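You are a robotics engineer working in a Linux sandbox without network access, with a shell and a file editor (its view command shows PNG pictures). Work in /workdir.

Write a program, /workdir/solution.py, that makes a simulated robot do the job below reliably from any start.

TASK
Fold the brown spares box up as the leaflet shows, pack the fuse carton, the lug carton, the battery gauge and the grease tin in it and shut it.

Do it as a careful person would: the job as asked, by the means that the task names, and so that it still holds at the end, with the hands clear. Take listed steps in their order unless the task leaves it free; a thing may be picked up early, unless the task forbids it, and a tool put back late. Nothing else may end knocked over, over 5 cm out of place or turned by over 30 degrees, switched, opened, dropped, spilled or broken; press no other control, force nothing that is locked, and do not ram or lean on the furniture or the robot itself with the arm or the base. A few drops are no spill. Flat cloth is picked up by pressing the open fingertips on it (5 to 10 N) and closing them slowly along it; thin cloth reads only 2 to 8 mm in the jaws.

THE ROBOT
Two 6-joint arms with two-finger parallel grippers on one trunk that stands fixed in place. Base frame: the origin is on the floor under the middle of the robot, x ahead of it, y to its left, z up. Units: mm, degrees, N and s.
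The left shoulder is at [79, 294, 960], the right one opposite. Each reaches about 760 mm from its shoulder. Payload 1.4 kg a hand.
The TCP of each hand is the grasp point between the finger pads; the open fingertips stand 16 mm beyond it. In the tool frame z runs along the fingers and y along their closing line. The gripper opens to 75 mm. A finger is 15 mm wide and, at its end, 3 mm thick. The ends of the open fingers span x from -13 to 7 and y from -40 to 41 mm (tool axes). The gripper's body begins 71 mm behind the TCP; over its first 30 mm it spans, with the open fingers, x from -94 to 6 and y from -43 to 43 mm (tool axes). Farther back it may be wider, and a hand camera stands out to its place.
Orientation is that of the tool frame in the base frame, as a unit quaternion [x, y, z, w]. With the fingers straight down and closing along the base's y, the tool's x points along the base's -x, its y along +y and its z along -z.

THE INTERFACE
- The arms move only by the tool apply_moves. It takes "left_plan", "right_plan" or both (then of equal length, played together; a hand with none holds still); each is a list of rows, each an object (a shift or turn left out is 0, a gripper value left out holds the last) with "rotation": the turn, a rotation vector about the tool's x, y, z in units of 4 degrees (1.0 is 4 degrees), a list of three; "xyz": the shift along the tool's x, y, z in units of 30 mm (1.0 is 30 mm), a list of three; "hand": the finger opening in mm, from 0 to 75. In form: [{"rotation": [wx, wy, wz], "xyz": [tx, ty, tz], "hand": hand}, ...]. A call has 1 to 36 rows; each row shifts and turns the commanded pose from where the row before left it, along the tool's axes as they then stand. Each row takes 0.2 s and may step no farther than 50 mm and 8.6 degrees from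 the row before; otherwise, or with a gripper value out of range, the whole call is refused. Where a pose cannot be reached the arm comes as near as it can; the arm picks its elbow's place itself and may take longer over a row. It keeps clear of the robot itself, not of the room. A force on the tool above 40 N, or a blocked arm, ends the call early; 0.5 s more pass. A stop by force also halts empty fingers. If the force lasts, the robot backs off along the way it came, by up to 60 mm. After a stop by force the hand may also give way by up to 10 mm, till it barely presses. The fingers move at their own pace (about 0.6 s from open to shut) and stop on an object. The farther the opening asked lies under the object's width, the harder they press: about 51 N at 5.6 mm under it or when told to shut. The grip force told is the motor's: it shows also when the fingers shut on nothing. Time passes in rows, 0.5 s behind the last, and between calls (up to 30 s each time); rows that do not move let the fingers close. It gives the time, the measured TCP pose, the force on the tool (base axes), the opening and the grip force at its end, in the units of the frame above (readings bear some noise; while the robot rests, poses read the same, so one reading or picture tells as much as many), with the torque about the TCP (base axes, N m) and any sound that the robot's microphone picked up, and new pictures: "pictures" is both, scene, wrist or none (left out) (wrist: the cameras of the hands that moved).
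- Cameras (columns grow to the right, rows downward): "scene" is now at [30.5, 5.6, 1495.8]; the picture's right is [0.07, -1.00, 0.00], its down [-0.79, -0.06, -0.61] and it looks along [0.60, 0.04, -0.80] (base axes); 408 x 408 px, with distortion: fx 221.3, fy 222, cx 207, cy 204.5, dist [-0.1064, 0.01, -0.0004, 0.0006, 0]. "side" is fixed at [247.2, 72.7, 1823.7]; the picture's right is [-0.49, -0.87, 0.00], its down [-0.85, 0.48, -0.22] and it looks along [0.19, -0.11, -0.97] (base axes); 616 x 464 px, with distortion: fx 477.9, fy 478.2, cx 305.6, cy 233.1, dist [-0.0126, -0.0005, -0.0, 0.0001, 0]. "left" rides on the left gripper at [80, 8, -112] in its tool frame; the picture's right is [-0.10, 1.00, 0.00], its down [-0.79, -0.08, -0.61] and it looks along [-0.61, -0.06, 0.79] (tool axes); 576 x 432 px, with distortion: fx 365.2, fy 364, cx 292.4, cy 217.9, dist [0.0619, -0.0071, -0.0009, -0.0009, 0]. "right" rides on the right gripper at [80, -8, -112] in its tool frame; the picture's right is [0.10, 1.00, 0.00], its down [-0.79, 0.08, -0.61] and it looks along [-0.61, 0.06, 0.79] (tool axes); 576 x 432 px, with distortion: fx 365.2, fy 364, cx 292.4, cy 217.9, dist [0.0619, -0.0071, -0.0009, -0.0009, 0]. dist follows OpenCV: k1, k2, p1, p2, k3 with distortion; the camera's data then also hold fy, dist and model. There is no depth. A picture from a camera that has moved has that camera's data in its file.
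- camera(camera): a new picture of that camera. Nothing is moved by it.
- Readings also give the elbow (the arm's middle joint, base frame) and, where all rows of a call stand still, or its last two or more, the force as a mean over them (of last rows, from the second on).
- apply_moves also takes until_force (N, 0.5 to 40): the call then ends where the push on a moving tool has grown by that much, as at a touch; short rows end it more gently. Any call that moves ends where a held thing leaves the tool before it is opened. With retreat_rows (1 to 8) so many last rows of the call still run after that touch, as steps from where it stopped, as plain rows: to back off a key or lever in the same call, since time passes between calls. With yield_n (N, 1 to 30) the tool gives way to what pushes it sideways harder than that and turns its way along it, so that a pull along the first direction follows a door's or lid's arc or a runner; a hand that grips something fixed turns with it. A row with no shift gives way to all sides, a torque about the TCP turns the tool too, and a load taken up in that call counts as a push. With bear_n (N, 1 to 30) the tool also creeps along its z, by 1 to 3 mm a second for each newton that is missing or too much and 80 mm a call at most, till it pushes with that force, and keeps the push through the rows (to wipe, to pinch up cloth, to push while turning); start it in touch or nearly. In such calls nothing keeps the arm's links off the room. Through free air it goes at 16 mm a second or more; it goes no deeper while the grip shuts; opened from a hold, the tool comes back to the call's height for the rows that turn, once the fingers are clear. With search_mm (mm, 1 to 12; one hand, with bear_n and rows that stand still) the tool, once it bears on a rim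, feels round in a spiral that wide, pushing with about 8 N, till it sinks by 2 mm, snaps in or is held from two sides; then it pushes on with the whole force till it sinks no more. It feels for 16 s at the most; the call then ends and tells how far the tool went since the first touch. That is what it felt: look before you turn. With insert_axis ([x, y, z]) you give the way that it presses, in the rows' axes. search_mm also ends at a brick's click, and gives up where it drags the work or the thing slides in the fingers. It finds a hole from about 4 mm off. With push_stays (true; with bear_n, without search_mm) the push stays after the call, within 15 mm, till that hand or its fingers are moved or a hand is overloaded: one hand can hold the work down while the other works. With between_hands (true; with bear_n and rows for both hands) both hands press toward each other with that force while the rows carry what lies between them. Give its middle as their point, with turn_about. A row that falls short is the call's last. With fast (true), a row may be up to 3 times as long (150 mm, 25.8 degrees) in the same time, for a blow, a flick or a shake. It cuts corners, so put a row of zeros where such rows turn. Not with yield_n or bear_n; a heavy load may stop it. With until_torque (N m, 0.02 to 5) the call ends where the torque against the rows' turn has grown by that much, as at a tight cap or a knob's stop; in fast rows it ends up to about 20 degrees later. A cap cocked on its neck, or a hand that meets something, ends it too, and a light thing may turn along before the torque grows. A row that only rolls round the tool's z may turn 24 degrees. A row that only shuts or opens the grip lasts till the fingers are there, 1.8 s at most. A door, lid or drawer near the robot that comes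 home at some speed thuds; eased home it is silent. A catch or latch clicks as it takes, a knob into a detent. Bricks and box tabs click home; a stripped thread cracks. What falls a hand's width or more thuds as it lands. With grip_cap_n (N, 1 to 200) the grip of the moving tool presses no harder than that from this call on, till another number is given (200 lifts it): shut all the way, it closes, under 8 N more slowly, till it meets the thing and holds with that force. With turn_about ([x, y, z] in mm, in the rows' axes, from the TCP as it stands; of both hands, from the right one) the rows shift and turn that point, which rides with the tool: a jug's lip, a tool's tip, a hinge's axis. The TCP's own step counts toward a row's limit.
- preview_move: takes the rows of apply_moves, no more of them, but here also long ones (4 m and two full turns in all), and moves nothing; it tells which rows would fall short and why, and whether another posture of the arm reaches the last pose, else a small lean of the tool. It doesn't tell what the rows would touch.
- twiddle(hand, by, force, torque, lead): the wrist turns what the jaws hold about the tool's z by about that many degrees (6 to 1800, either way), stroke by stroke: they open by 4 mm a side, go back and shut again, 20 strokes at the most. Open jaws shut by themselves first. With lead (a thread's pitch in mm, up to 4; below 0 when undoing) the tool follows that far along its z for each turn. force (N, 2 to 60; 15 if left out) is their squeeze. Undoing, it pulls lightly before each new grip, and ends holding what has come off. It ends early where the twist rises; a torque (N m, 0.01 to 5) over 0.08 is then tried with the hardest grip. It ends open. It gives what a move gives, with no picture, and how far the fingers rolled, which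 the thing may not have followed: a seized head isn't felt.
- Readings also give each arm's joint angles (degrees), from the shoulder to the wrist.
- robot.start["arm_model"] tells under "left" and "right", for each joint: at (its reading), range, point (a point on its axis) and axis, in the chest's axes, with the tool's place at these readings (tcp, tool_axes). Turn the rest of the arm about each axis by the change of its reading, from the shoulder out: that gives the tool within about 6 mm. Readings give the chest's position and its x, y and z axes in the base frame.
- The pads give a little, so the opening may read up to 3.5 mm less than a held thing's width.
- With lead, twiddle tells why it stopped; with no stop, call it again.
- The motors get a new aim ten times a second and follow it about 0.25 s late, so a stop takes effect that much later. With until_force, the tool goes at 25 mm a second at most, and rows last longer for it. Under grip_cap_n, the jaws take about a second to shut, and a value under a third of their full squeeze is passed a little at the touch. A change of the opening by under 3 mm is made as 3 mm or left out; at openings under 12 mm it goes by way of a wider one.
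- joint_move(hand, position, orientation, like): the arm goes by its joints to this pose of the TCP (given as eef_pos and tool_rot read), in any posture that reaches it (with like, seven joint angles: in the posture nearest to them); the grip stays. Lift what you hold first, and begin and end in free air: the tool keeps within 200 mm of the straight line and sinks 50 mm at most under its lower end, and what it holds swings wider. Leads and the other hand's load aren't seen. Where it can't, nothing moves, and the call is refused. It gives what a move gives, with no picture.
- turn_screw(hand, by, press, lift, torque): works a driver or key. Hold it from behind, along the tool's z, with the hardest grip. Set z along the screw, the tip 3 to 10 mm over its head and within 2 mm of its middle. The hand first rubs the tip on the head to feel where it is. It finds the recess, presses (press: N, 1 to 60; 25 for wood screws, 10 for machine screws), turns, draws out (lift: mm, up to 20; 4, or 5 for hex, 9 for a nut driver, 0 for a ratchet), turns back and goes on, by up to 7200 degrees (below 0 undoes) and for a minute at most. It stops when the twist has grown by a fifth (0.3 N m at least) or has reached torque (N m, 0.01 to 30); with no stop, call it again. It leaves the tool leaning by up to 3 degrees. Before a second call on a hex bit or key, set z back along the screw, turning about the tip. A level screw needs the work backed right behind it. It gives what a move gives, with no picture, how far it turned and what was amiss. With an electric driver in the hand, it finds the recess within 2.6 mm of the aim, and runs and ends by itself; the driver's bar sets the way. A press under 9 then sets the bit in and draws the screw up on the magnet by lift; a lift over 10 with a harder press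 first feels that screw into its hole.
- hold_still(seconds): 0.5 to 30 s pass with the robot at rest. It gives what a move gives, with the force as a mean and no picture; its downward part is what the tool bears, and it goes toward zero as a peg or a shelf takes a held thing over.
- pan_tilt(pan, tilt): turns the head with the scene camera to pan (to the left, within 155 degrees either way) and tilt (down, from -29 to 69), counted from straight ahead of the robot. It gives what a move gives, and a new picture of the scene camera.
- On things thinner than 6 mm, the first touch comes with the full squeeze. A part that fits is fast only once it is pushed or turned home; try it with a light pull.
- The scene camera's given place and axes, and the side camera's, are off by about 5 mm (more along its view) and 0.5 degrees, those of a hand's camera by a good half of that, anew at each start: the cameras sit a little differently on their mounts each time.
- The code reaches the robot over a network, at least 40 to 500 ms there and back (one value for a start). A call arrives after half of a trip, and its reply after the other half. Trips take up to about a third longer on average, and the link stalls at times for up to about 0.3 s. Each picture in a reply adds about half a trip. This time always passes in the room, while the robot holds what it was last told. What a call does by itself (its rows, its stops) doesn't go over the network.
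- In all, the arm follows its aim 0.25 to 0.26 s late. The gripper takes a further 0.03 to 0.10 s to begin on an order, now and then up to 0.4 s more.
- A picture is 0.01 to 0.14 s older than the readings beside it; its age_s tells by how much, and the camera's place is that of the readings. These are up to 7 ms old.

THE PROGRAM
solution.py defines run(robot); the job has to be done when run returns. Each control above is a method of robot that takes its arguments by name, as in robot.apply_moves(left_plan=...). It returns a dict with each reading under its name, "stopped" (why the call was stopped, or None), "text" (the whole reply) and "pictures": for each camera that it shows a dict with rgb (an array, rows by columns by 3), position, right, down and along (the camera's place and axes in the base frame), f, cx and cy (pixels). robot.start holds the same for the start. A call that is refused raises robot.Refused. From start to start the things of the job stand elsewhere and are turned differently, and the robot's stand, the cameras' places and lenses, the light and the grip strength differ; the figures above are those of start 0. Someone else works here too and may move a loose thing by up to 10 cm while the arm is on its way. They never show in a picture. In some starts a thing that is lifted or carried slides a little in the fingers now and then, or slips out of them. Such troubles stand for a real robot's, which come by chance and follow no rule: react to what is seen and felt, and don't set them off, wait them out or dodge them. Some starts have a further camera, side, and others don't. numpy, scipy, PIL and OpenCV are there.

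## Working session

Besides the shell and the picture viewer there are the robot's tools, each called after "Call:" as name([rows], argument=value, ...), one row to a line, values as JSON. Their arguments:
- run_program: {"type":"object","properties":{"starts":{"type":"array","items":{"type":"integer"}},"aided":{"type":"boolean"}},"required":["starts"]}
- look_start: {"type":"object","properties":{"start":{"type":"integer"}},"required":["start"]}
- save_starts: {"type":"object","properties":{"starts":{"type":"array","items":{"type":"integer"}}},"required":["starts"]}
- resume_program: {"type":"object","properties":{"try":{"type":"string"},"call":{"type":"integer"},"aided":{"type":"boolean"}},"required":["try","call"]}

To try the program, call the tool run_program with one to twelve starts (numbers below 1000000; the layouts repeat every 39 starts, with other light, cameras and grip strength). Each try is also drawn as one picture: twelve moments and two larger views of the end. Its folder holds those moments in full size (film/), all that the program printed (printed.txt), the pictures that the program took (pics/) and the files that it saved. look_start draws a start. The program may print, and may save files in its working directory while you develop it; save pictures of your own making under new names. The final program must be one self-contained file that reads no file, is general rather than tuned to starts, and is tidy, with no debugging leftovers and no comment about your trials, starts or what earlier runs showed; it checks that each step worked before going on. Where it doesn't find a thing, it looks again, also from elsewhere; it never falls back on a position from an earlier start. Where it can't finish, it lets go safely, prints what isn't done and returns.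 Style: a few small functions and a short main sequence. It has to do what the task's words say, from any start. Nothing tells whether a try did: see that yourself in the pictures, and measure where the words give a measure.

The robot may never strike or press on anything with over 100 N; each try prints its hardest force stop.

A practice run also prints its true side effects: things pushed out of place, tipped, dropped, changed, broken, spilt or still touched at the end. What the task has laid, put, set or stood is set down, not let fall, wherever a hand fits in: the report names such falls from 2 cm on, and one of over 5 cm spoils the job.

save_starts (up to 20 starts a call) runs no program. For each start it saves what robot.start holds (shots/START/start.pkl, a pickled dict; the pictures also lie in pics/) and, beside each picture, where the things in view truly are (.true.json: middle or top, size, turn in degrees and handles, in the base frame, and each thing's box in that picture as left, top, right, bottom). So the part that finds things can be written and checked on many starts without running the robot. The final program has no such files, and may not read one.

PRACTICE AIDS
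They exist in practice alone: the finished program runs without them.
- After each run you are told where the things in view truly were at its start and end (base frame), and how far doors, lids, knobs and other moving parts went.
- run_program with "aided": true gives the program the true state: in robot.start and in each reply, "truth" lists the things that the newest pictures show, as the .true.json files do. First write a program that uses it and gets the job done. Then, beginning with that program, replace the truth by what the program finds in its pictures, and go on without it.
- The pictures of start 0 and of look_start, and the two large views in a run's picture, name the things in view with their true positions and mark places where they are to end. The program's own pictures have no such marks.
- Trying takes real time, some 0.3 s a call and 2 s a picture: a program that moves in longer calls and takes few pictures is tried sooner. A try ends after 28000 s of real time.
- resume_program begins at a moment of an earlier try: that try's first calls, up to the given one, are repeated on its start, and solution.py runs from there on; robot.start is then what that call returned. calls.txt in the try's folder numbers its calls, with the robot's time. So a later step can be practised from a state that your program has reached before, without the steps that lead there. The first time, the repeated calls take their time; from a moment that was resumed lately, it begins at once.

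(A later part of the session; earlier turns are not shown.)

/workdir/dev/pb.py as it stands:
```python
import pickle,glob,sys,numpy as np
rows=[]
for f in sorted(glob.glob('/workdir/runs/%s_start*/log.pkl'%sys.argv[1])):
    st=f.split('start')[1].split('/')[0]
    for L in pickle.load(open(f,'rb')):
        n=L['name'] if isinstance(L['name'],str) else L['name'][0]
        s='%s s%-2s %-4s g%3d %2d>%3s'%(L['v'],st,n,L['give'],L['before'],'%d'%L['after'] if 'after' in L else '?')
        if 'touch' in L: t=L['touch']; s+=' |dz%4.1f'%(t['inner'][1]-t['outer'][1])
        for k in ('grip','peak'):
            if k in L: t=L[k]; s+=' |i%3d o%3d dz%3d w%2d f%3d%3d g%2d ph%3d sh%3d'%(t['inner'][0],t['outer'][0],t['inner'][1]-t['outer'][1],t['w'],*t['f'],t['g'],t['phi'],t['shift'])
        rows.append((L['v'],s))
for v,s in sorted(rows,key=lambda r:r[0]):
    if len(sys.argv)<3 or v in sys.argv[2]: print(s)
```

Call:
run_program(starts=[1,3,5,6,9,12], aided=true)

```text
start 1: the program ran to its end; ended at 166 s after 100 calls; force stops 1, the hardest at 40 N; side effects: none; picture: runs/066_start1/film.png
truly, at the start (base frame, mm): brown spares box middle [319.0, 90.0, 741.0], turned 176.0 degrees; fuse carton middle [310.0, 347.0, 749.0], turned -131.0 degrees; brown spares box inside top [319.0, 88.0, 743.0], turned 176.0 degrees; lug carton middle [359.0, 444.0, 750.0], turned -39.0 degrees; battery gauge middle [385.0, -407.0, 750.0], turned -174.0 degrees; grease tin middle [508.0, -290.0, 749.0], turned -113.0 degrees; brown spares box lid middle [305.0, -106.0, 741.0], turned to 0.0 degrees (shut 90.0, open 0.0); brown spares box lid flap middle [298.0, -196.0, 741.0], turned to 0.0 degrees (shut 90.0, open 0.0); brown spares box left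 lid wing middle [414.0, -117.0, 741.0], turned to 0.0 degrees (shut 90.0, open 0.0); brown spares box back wall middle [311.0, -10.0, 741.0], turned to -0.0 degrees (shut 90.0, open 0.0); brown spares box right lid wing middle [194.0, -101.0, 741.0], turned to 0.0 degrees (shut 90.0, open 0.0); brown spares box front wall middle [326.0, 191.0, 741.0], turned to -0.0 degrees (shut 90.0, open 0.0); brown spares box wall top middle [328.0, 218.0, 741.0], turned to -0.0 degrees (shut 90.0, open 0.0); brown spares box right front ear middle [206.0, 201.0, 741.0], turned to -0.0 degrees (shut 90.0, open 0.0); brown spares box inner wall middle [330.0, 245.0, 741.0], turned to 0.0 degrees (shut 90.0, open 0.0); brown spares box left back ear middle [432.0, -18.0, 741.0], turned to 0.0 degrees (shut 90.0, open 0.0)
truly, at the end (base frame, mm): brown spares box middle [323.0, 97.0, 741.0], turned 174.0 degrees; fuse carton middle [310.0, 347.0, 749.0], turned -131.0 degrees; brown spares box inside top [322.0, 95.0, 743.0], turned 174.0 degrees; lug carton middle [359.0, 444.0, 750.0], turned -39.0 degrees; battery gauge middle [385.0, -407.0, 750.0], turned -174.0 degrees; grease tin middle [508.0, -290.0, 749.0], turned -113.0 degrees; brown spares box inner wall middle [339.0, 251.0, 745.0], turned to 7.9 degrees (shut 90.0, open 0.0); brown spares box wall top middle [336.0, 224.0, 742.0], turned to 0.5 degrees (shut 90.0, open 0.0); brown spares box right front ear middle [214.0, 211.0, 742.0], turned to 0.0 degrees (shut 90.0, open 0.0); brown spares box lid flap middle [292.0, -188.0, 746.0], turned to 14.5 degrees (shut 90.0, open 0.0); brown spares box front wall middle [333.0, 197.0, 742.0], turned to 0.2 degrees (shut 90.0, open 0.0); brown spares box left front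 ear middle [448.0, 186.0, 756.0], turned to 0.0 degrees (shut 90.0, open 0.0); brown spares box right side middle [203.0, 110.0, 742.0], turned to 0.1 degrees (shut 90.0, open 0.0)
truly, parts that move: brown spares box lid turns from 90 (shut) to 0 (open) degrees: 0 at the start, -0.1 to 0.1 on the way, -0 at the end; brown spares box lid flap turns from 90 (shut) to 0 (open) degrees: 0 at the start, 0 to 14.5 on the way, 14.5 at the end; brown spares box left lid wing turns from 90 (shut) to 0 (open) degrees: 0 at the start, 0 to 73.7 on the way, 37.3 at the end; brown spares box back wall turns from 90 (shut) to 0 (open) degrees: -0 at the start, -0 to 0.1 on the way, 0 at the end; brown spares box right lid wing turns from 90 (shut) to 0 (open) degrees: 0 at the start, 0 to 0.1 on the way, 0.1 at the end; brown spares box front wall turns from 90 (shut) to 0 (open) degrees: -0 at the start, -0.5 to 0.2 on the way, 0.2 at the end; brown spares box wall top turns from 90 (shut) to 0 (open) degrees: -0 at the start, -0 to 0.7 on the way, 0.5 at the end; brown spares box right front ear turns from 90 (shut) to 0 (open) degrees: -0 at the start, -0 to -0 on the way, 0 at the end

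start 3: the program ran to its end; ended at 109 s after 70 calls; force stops 0; side effects: none; picture: runs/066_start3/film.png
truly, at the start (base frame, mm): brown spares box middle [395.0, 60.0, 741.0], turned 11.0 degrees; fuse carton middle [478.0, 471.0, 749.0], turned -136.0 degrees; brown spares box inside top [394.0, 62.0, 743.0], turned 11.0 degrees; lug carton middle [299.0, 533.0, 750.0], turned -26.0 degrees; battery gauge middle [371.0, -257.0, 750.0], turned 48.0 degrees; grease tin middle [263.0, -168.0, 749.0], turned -119.0 degrees; brown spares box left front ear middle [297.0, -64.0, 741.0], turned to -0.0 degrees (shut 90.0, open 0.0); brown spares box left side middle [276.0, 37.0, 741.0], turned to 0.0 degrees (shut 90.0, open 0.0); brown spares box lid middle [356.0, 253.0, 741.0], turned to 0.0 degrees (shut 90.0, open 0.0); brown spares box left lid wing middle [247.0, 234.0, 741.0], turned to 0.0 degrees (shut 90.0, open 0.0); brown spares box lid flap middle [338.0, 342.0, 741.0], turned to 0.0 degrees (shut 90.0, open 0.0); brown spares box back wall middle [375.0, 159.0, 741.0], turned to -0.0 degrees (shut 90.0, open 0.0); brown spares box left back ear middle [257.0, 135.0, 741.0], turned to 0.0 degrees (shut 90.0, open 0.0); brown spares box front wall middle [415.0, -38.0, 741.0], turned to -0.0 degrees (shut 90.0, open 0.0); brown spares box wall top middle [420.0, -65.0, 741.0], turned to -0.0 degrees (shut 90.0, open 0.0); brown spares box right lid wing middle [464.0, 278.0, 741.0], turned to 0.0 degrees (shut 90.0, open 0.0)
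truly, at the end (base frame, mm): brown spares box middle [394.0, 54.0, 742.0], turned 11.0 degrees; fuse carton middle [478.0, 471.0, 749.0], turned -136.0 degrees; brown spares box inside top [394.0, 56.0, 743.0], turned 11.0 degrees; lug carton middle [299.0, 533.0, 750.0], turned -26.0 degrees; battery gauge middle [371.0, -257.0, 750.0], turned 48.0 degrees; grease tin middle [263.0, -168.0, 749.0], turned -119.0 degrees; brown spares box left lid wing middle [248.0, 229.0, 742.0], turned to 0.2 degrees (shut 90.0, open 0.0); brown spares box left back ear middle [257.0, 130.0, 742.0], turned to -0.0 degrees (shut 90.0, open 0.0); brown spares box lid middle [356.0, 247.0, 741.0], turned to 0.0 degrees (shut 90.0, open 0.0); brown spares box lid flap middle [340.0, 334.0, 752.0], turned to 30.9 degrees (shut 90.0, open 0.0); brown spares box back wall middle [375.0, 153.0, 742.0], turned to -0.1 degrees (shut 90.0, open 0.0); brown spares box left side middle [276.0, 31.0, 742.0], turned to -0.0 degrees (shut 90.0, open 0.0); brown spares box right lid wing middle [460.0, 270.0, 753.0], turned to 38.1 degrees (shut 90.0, open 0.0); brown spares box right back ear middle [493.0, 176.0, 742.0], turned to 0.1 degrees (shut 90.0, open 0.0); brown spares box left front ear middle [295.0, -69.0, 742.0], turned to 0.3 degrees (shut 90.0, open 0.0); brown spares box right side middle [512.0, 78.0, 742.0], turned to 0.1 degrees (shut 90.0, open 0.0)
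truly, parts that move: brown spares box left front ear turns from 90 (shut) to 0 (open) degrees: -0 at the start, -0 to 0.3 on the way, 0.3 at the end; brown spares box left side turns from 90 (shut) to 0 (open) degrees: 0 at the start, 0 to 0 on the way, -0 at the end; brown spares box lid turns from 90 (shut) to 0 (open) degrees: 0 at the start, -0.4 to 0.1 on the way, 0 at the end; brown spares box left lid wing turns from 90 (shut) to 0 (open) degrees: 0 at the start, 0 to 0.2 on the way, 0.2 at the end; brown spares box lid flap turns from 90 (shut) to 0 (open) degrees: 0 at the start, 0 to 63.5 on the way, 30.9 at the end; brown spares box back wall turns from 90 (shut) to 0 (open) degrees: -0 at the start, -0.1 to 0.1 on the way, -0.1 at the end; brown spares box left back ear turns from 90 (shut) to 0 (open) degrees: 0 at the start, 0 to 0 on the way, -0 at the end; brown spares box front wall turns from 90 (shut) to 0 (open) degrees: -0 at the start, -0 to -0 on the way, -0 at the end

start 5: the program ran to its end; ended at 180 s after 113 calls; force stops 1, the hardest at 40 N; side effects: none; picture: runs/066_start5/film.png
truly, at the start (base frame, mm): brown spares box middle [367.0, -42.0, 741.0], turned 169.0 degrees; fuse carton middle [310.0, 313.0, 749.0], turned -57.0 degrees; brown spares box inside top [367.0, -43.0, 743.0], turned 169.0 degrees; lug carton middle [483.0, 388.0, 750.0], turned -91.0 degrees; battery gauge middle [499.0, -364.0, 750.0], turned -20.0 degrees; grease tin middle [405.0, -412.0, 749.0], turned -101.0 degrees; brown spares box lid middle [330.0, -234.0, 741.0], turned to -0.0 degrees (shut 90.0, open 0.0); brown spares box right front ear middle [268.0, 82.0, 741.0], turned to -0.0 degrees (shut 90.0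, open 0.0); brown spares box back wall middle [348.0, -140.0, 741.0], turned to -0.0 degrees (shut 90.0, open 0.0); brown spares box wall top middle [391.0, 84.0, 741.0], turned to -0.0 degrees (shut 90.0, open 0.0); brown spares box inner wall middle [396.0, 111.0, 741.0], turned to -0.0 degrees (shut 90.0, open 0.0); brown spares box front wall middle [386.0, 57.0, 741.0], turned to -0.0 degrees (shut 90.0, open 0.0); brown spares box left lid wing middle [437.0, -258.0, 741.0], turned to 0.0 degrees (shut 90.0, open 0.0); brown spares box right lid wing middle [221.0, -216.0, 741.0], turned to 0.0 degrees (shut 90.0, open 0.0); brown spares box lid flap middle [312.0, -324.0, 741.0], turned to 0.0 degrees (shut 90.0, open 0.0); brown spares box left back ear middle [466.0, -163.0, 741.0], turned to 0.0 degrees (shut 90.0, open 0.0)
truly, at the end (base frame, mm): brown spares box middle [352.0, -33.0, 741.0], turned 170.0 degrees; fuse carton middle [310.0, 313.0, 749.0], turned -57.0 degrees; brown spares box inside top [352.0, -34.0, 743.0], turned 170.0 degrees; lug carton middle [483.0, 388.0, 750.0], turned -91.0 degrees; battery gauge middle [499.0, -364.0, 750.0], turned -20.0 degrees; grease tin middle [405.0, -412.0, 749.0], turned -101.0 degrees; brown spares box lid flap middle [304.0, -313.0, 752.0], turned to 31.3 degrees (shut 90.0, open 0.0); brown spares box lid middle [319.0, -226.0, 742.0], turned to -0.0 degrees (shut 90.0, open 0.0); brown spares box right lid wing middle [210.0, -210.0, 742.0], turned to 0.1 degrees (shut 90.0, open 0.0); brown spares box left lid wing middle [424.0, -247.0, 752.0], turned to 36.3 degrees (shut 90.0, open 0.0); brown spares box back wall middle [335.0, -132.0, 742.0], turned to 0.0 degrees (shut 90.0, open 0.0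); brown spares box right back ear middle [217.0, -111.0, 742.0], turned to 0.1 degrees (shut 90.0, open 0.0); brown spares box inner wall middle [379.0, 120.0, 744.0], turned to -1.1 degrees (shut 90.0, open 0.0)
truly, parts that move: brown spares box lid turns from 90 (shut) to 0 (open) degrees: -0 at the start, -0.2 to 0.2 on the way, -0 at the end; brown spares box right front ear turns from 90 (shut) to 0 (open) degrees: -0 at the start, -0 to 0.2 on the way, 0.2 at the end; brown spares box back wall turns from 90 (shut) to 0 (open) degrees: -0 at the start, -0.2 to 0.2 on the way, 0 at the end; brown spares box wall top turns from 90 (shut) to 0 (open) degrees: -0 at the start, -0 to 4.3 on the way, 4.3 at the end; brown spares box inner wall turns from 90 (shut) to 0 (open) degrees: -0 at the start, -1.4 to -0 on the way, -1.1 at the end; brown spares box front wall turns from 90 (shut) to 0 (open) degrees: -0 at the start, -0.1 to 0.2 on the way, 0.2 at the end; brown spares box left lid wing turns from 90 (shut) to 0 (open) degrees: 0 at the start, 0 to 72.8 on the way, 36.3 at the end; brown spares box right lid wing turns from 90 (shut) to 0 (open) degrees: 0 at the start, 0 to 0.1 on the way, 0.1 at the end

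start 6: the program ran to its end; ended at 185 s after 113 calls; force stops 0; side effects: none; picture: runs/066_start6/film.png
truly, at the start (base frame, mm): brown spares box middle [370.0, 4.0, 741.0], turned -14.0 degrees; fuse carton middle [219.0, 288.0, 749.0], turned 50.0 degrees; brown spares box inside top [370.0, 6.0, 743.0], turned -14.0 degrees; lug carton middle [345.0, 387.0, 750.0], turned 42.0 degrees; battery gauge middle [235.0, -315.0, 750.0], turned 54.0 degrees; grease tin middle [404.0, -262.0, 749.0], turned 175.0 degrees; brown spares box left back ear middle [277.0, 131.0, 741.0], turned to 0.0 degrees (shut 90.0, open 0.0); brown spares box back wall middle [394.0, 102.0, 741.0], turned to -0.0 degrees (shut 90.0, open 0.0); brown spares box left side middle [253.0, 33.0, 741.0], turned to 0.0 degrees (shut 90.0, open 0.0); brown spares box left lid wing middle [311.0, 224.0, 741.0], turned to 0.0 degrees (shut 90.0, open 0.0); brown spares box lid middle [418.0, 195.0, 741.0], turned to 0.0 degrees (shut 90.0, open 0.0); brown spares box left front ear middle [228.0, -66.0, 741.0], turned to -0.0 degrees (shut 90.0, open 0.0); brown spares box wall top middle [339.0, -120.0, 741.0], turned to -0.0 degrees (shut 90.0, open 0.0); brown spares box front wall middle [345.0, -94.0, 741.0], turned to -0.0 degrees (shut 90.0, open 0.0); brown spares box inner wall middle [332.0, -146.0, 741.0], turned to 0.0 degrees (shut 90.0, open 0.0); brown spares box lid flap middle [440.0, 283.0, 741.0], turned to 0.0 degrees (shut 90.0, open 0.0)
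truly, at the end (base frame, mm): brown spares box middle [367.0, 10.0, 742.0], turned -14.0 degrees; fuse carton middle [219.0, 288.0, 749.0], turned 50.0 degrees; brown spares box inside top [367.0, 12.0, 743.0], turned -14.0 degrees; lug carton middle [345.0, 387.0, 750.0], turned 42.0 degrees; battery gauge middle [235.0, -315.0, 750.0], turned 54.0 degrees; grease tin middle [404.0, -262.0, 749.0], turned 175.0 degrees; brown spares box left lid wing middle [311.0, 230.0, 750.0], turned to 27.0 degrees (shut 90.0, open 0.0); brown spares box lid flap middle [436.0, 285.0, 753.0], turned to 35.3 degrees (shut 90.0, open 0.0); brown spares box lid middle [415.0, 200.0, 741.0], turned to 0.0 degrees (shut 90.0, open 0.0); brown spares box left back ear middle [279.0, 136.0, 755.0], turned to 0.1 degrees (shut 90.0, open 0.0); brown spares box inner wall middle [329.0, -136.0, 756.0], turned to 34.0 degrees (shut 90.0, open 0.0); brown spares box wall top middle [335.0, -114.0, 742.0], turned to 0.6 degrees (shut 90.0, open 0.0)
truly, parts that move: brown spares box left back ear turns from 90 (shut) to 0 (open) degrees: 0 at the start, 0 to 0.1 on the way, 0.1 at the end; brown spares box back wall turns from 90 (shut) to 0 (open) degrees: -0 at the start, -0 to 0.1 on the way, -0 at the end; brown spares box left side turns from 90 (shut) to 0 (open) degrees: 0 at the start, 0 to 74.7 on the way, 34.7 at the end; brown spares box left lid wing turns from 90 (shut) to 0 (open) degrees: 0 at the start, 0 to 58.2 on the way, 27 at the end; brown spares box lid turns from 90 (shut) to 0 (open) degrees: 0 at the start, -0.1 to 0.3 on the way, 0 at the end; brown spares box left front ear turns from 90 (shut) to 0 (open) degrees: -0 at the start, -0 to 0.5 on the way,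 0.4 at the end; brown spares box wall top turns from 90 (shut) to 0 (open) degrees: -0 at the start, -3.9 to 4.9 on the way, 0.6 at the end; brown spares box front wall turns from 90 (shut) to 0 (open) degrees: -0 at the start, -2.5 to 0.9 on the way, 0.5 at the end

start 9: the program ran to its end; ended at 106 s after 67 calls; force stops 0; side effects: none; picture: runs/066_start9/film.png
truly, at the start (base frame, mm): brown spares box middle [408.0, 29.0, 741.0], turned -13.0 degrees; fuse carton middle [533.0, 390.0, 749.0], turned -64.0 degrees; brown spares box inside top [409.0, 31.0, 743.0], turned -13.0 degrees; lug carton middle [343.0, 433.0, 750.0], turned -126.0 degrees; battery gauge middle [345.0, -242.0, 750.0], turned 178.0 degrees; grease tin middle [457.0, -271.0, 749.0], turned -176.0 degrees; brown spares box left lid wing middle [344.0, 247.0, 741.0], turned to 0.0 degrees (shut 90.0, open 0.0); brown spares box wall top middle [380.0, -96.0, 741.0], turned to -0.0 degrees (shut 90.0, open 0.0); brown spares box inner wall middle [375.0, -122.0, 741.0], turned to 0.0 degrees (shut 90.0, open 0.0); brown spares box front wall middle [386.0, -69.0, 741.0], turned to -0.0 degrees (shut 90.0, open 0.0); brown spares box left front ear middle [268.0, -45.0, 741.0], turned to -0.0 degrees (shut 90.0, open 0.0); brown spares box left back ear middle [312.0, 153.0, 741.0], turned to 0.0 degrees (shut 90.0, open 0.0); brown spares box lid middle [451.0, 221.0, 741.0], turned to 0.0 degrees (shut 90.0, open 0.0); brown spares box left side middle [290.0, 55.0, 741.0], turned to 0.0 degrees (shut 90.0, open 0.0); brown spares box back wall middle [430.0, 127.0, 741.0], turned to -0.0 degrees (shut 90.0, open 0.0); brown spares box lid flap middle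 [471.0, 309.0, 741.0], turned to 0.0 degrees (shut 90.0, open 0.0)
truly, at the end (base frame, mm): brown spares box middle [406.0, 22.0, 742.0], turned -13.0 degrees; fuse carton middle [533.0, 390.0, 749.0], turned -64.0 degrees; brown spares box inside top [407.0, 24.0, 743.0], turned -13.0 degrees; lug carton middle [343.0, 433.0, 750.0], turned -126.0 degrees; battery gauge middle [345.0, -242.0, 750.0], turned 178.0 degrees; grease tin middle [457.0, -271.0, 749.0], turned -176.0 degrees; brown spares box left lid wing middle [347.0, 241.0, 750.0], turned to 29.5 degrees (shut 90.0, open 0.0); brown spares box lid flap middle [472.0, 301.0, 746.0], turned to 11.7 degrees (shut 90.0, open 0.0); brown spares box lid middle [451.0, 213.0, 741.0], turned to 0.0 degrees (shut 90.0, open 0.0); brown spares box left back ear middle [312.0, 147.0, 742.0], turned to 0.0 degrees (shut 90.0, open 0.0); brown spares box inner wall middle [371.0, -129.0, 742.0], turned to -0.0 degrees (shut 90.0, open 0.0)
truly, parts that move: brown spares box left lid wing turns from 90 (shut) to 0 (open) degrees: 0 at the start, 0 to 60.9 on the way, 29.5 at the end; brown spares box wall top turns from 90 (shut) to 0 (open) degrees: -0 at the start, -0 to -0 on the way, -0 at the end; brown spares box inner wall turns from 90 (shut) to 0 (open) degrees: 0 at the start, 0 to 0 on the way, -0 at the end; brown spares box front wall turns from 90 (shut) to 0 (open) degrees: -0 at the start, -0 to -0 on the way, 0 at the end; brown spares box left front ear turns from 90 (shut) to 0 (open) degrees: -0 at the start, -0 to 0.2 on the way, 0.2 at the end; brown spares box left back ear turns from 90 (shut) to 0 (open) degrees: 0 at the start, 0 to 0 on the way, 0 at the end; brown spares box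 lid turns from 90 (shut) to 0 (open) degrees: 0 at the start, -1.1 to 0.1 on the way, 0 at the end; brown spares box left side turns from 90 (shut) to 0 (open) degrees: 0 at the start, 0 to 0.6 on the way, 0.6 at the end

start 12: the program ran to its end; ended at 178 s after 113 calls; force stops 0; side effects: none; picture: runs/066_start12/film.png
truly, at the start (base frame, mm): brown spares box middle [452.0, -10.0, 741.0], turned 160.0 degrees; fuse carton middle [320.0, 346.0, 749.0], turned -150.0 degrees; brown spares box inside top [451.0, -12.0, 743.0], turned 160.0 degrees; lug carton middle [531.0, 390.0, 750.0], turned 166.0 degrees; battery gauge middle [582.0, -325.0, 750.0], turned -118.0 degrees; grease tin middle [401.0, -422.0, 749.0], turned 86.0 degrees; brown spares box right front ear middle [373.0, 126.0, 741.0], turned to -0.0 degrees (shut 90.0, open 0.0); brown spares box right side middle [338.0, 30.0, 741.0], turned to 0.0 degrees (shut 90.0, open 0.0); brown spares box front wall middle [486.0, 85.0, 741.0], turned to -0.0 degrees (shut 90.0, open 0.0); brown spares box wall top middle [495.0, 110.0, 741.0], turned to -0.0 degrees (shut 90.0, open 0.0); brown spares box inner wall middle [504.0, 136.0, 741.0], turned to 0.0 degrees (shut 90.0, open 0.0); brown spares box right back ear middle [305.0, -64.0, 741.0], turned to 0.0 degrees (shut 90.0, open 0.0); brown spares box lid flap middle [355.0, -281.0, 741.0], turned to 0.0 degrees (shut 90.0, open 0.0); brown spares box back wall middle [418.0, -105.0, 741.0], turned to -0.0 degrees (shut 90.0, open 0.0); brown spares box right lid wing middle [281.0, -161.0, 741.0], turned to 0.0 degrees (shut 90.0, open 0.0); brown spares box left front ear middle [600.0, 46.0, 741.0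], turned to -0.0 degrees (shut 90.0, open 0.0)
truly, at the end (base frame, mm): brown spares box middle [448.0, -20.0, 742.0], turned 159.0 degrees; fuse carton middle [320.0, 346.0, 749.0], turned -150.0 degrees; brown spares box inside top [448.0, -22.0, 743.0], turned 159.0 degrees; lug carton middle [531.0, 390.0, 750.0], turned 166.0 degrees; battery gauge middle [582.0, -325.0, 750.0], turned -118.0 degrees; grease tin middle [401.0, -422.0, 749.0], turned 86.0 degrees; brown spares box lid flap middle [346.0, -285.0, 753.0], turned to 35.3 degrees (shut 90.0, open 0.0); brown spares box lid middle [378.0, -203.0, 741.0], turned to -0.0 degrees (shut 90.0, open 0.0); brown spares box right lid wing middle [277.0, -168.0, 752.0], turned to 33.5 degrees (shut 90.0, open 0.0); brown spares box left lid wing middle [479.0, -246.0, 747.0], turned to 16.0 degrees (shut 90.0, open 0.0)
truly, parts that move: brown spares box right front ear turns from 90 (shut) to 0 (open) degrees: -0 at the start, -0 to 0.1 on the way, 0.1 at the end; brown spares box right side turns from 90 (shut) to 0 (open) degrees: 0 at the start, 0 to 0.1 on the way, 0.1 at the end; brown spares box front wall turns from 90 (shut) to 0 (open) degrees: -0 at the start, -2.1 to -0 on the way, -0 at the end; brown spares box wall top turns from 90 (shut) to 0 (open) degrees: -0 at the start, -3.3 to 5.9 on the way, -0.1 at the end; brown spares box inner wall turns from 90 (shut) to 0 (open) degrees: 0 at the start, 0 to 86.8 on the way, 40.1 at the end; brown spares box right back ear turns from 90 (shut) to 0 (open) degrees: 0 at the start, 0 to 0.2 on the way, 0.2 at the end; brown spares box lid flap turns from 90 (shut) to 0 (open) degrees: 0 at the start, 0 to 74.2 on the way, 35.3 at the end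; brown spares box back wall turns from 90 (shut) to 0 (open) degrees: -0 at the start, -0.1 to 0.1 on the way, 0 at the end
```

```bash
cd /workdir; python3 dev/pb.py 066 | cut -c1-24,68-
```

```text
D s1  flap g 58  0>  ? | 0 sh  0
D s12 wing g 61  0> 15 | 0 sh  0 |i  0 o 26 dz-27 w35 f  0 13 g14 ph 48 sh  0
D s12 wing g 61 15> 33 |16 sh  0 |i  0 o 24 dz-24 w31 f  4 17 g 9 ph 69 sh  0
D s5  top  g 62  0>  3 | 0 sh  0 |i -7 o 16 dz-23 w31 f -2 11 g 0 ph  3 sh  0
D s5  top  g 62  3>  4 | 3 sh  0 |i -4 o 15 dz-18 w24 f -1 12 g 0 ph  4 sh  0
D s5  side g 81  0>  4 | 0 sh  1 |i -5 o 10 dz-14 w18 f  3  7 g 0 ph  4 sh  0
D s5  side g 81  4>  4 | 5 sh  0 |i  0 o  6 dz -6 w 6 f  1 10 g 0 ph  5 sh  0
D s6  wing g 66  0>  7 | 0 sh  1 |i -5 o -3 dz -2 w 0 f -4 14 g 0 ph  7 sh  1
D s6  wing g 66  7> 27 | 8 sh  0 |i -5 o 21 dz-27 w35 f  2 15 g 9 ph 58 sh  0
E s1  wing g 68  0> 16 | 3 sh  0 |i  4 o 30 dz-27 w34 f -3 20 g20 ph 49 sh  0
E s1  wing g 68 16> 37 |20 sh  0 |i  2 o 24 dz-22 w28 f -5 22 g20 ph 73 sh  0
E s12 top  g 67  0> -1 | 1 sh  0 |i 11 o 36 dz-26 w32 f  0 16 g21 ph  5 sh -3
E s12 top  g 67 -1>  0 | 0 sh  1 |i  7 o 21 dz-15 w17 f -1 17 g20 ph  1 sh  0
E s12 wing g 79  0>  0 | 3 sh  0 |i  9 o 11 dz -2 w 0 f  3 10 g 5 ph  0 sh  0
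E s12 wing g 79  0> 16 | 2 sh  0 |i  2 o 28 dz-27 w35 f  0 18 g18 ph 48 sh  0
E s3  flap g 48  0> 13 | 0 sh  2 |i -2 o 24 dz-27 w36 f  1 16 g19 ph 48 sh  0
E s3  flap g 48 13> 31 |15 sh  0 |i -2 o 24 dz-26 w34 f  0 16 g19 ph 63 sh  0
E s5  flap g 49  0> 14 | 1 sh  0 |i  2 o 27 dz-25 w32 f  0 17 g21 ph 48 sh  0
E s5  flap g 49 14> 31 |15 sh  1 |i  1 o 22 dz-21 w26 f -1 18 g14 ph 72 sh  1
E s6  top  g 65  0> -1 | 0 sh  0 |i  6 o 36 dz-30 w39 f  2 17 g18 ph  4 sh  0
E s6  top  g 65 -1>  0 | 0 sh  0 |i  5 o 28 dz-24 w30 f  0 17 g11 ph  2 sh  0
E s6  side g 61  0> 15 | 2 sh  0 |i  3 o 34 dz-29 w39 f  0 18 g22 ph 47 sh  0
E s6  side g 61 15> 34 |18 sh  0 |i  4 o 26 dz-21 w27 f -3 18 g16 ph 74 sh  0
E s9  flap g 57  0>  0 | 2 sh  0 |i  7 o  9 dz -2 w 0 f -1 12 g44 ph  0 sh  1
E s9  flap g 57  0> 11 | 2 sh  0 |i  0 o 27 dz-26 w35 f  0 16 g19 ph 48 sh  0
F s1  top  g 50  0>  0 | 0 sh  1 |i  0 o 19 dz-18 w23 f  1  9 g 0 ph  0 sh  2
F s1  top  g 50  0>  0 | 0 sh  2 |i  7 o 19 dz-11 w13 f  0  7 g 0 ph  0 sh -1
F s1  side g 88  0> 20 | 1 sh  0 |i  3 o 36 dz-33 w43 f  0 17 g14 ph 48 sh  0
F s1  side g 88 20> 37 |22 sh  0 |i  2 o 30 dz-28 w36 f -4 17 g14 ph 74 sh  0
F s12 flap g 57  0> 19 | 0 sh  0 |i -1 o 26 dz-27 w36 f  1 13 g13 ph 49 sh  0
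F s12 flap g 57 19> 35 |20 sh  0 |i  0 o 22 dz-23 w29 f  2 15 g 9 ph 74 sh  0
F s3  wing g 87  0> 20 | 2 sh  0 |i  3 o 30 dz-27 w35 f  1 12 g15 ph 49 sh  0
F s3  wing g 87 20> 38 |23 sh  0 |i  2 o 25 dz-23 w30 f -4 18 g16 ph 74 sh  0
F s5  wing g 77  0> 19 | 1 sh  0 |i  0 o 26 dz-27 w35 f  0 13 g15 ph 49 sh  0
F s5  wing g 77 19>  ? |20 sh  0 |i  0 o 24 dz-24 w30 f -6 19 g13 ph 72 sh  0
F s6  flap g 56  0> 17 | 0 sh  0 |i  0 o 27 dz-27 w35 f  1 12 g14 ph 49 sh  0
F s6  flap g 56 17> 35 |18 sh  0 |i  2 o 24 dz-22 w28 f -1 16 g11 ph 72 sh  0
F s9  wing g 65  0> 11 | 0 sh  0 |i -1 o 26 dz-27 w36 f  3 12 g17 ph 48 sh  0
F s9  wing g 65 11> 29 |11 sh  1 |i -4 o 21 dz-25 w33 f 11 17 g15 ph 60 sh  1
```

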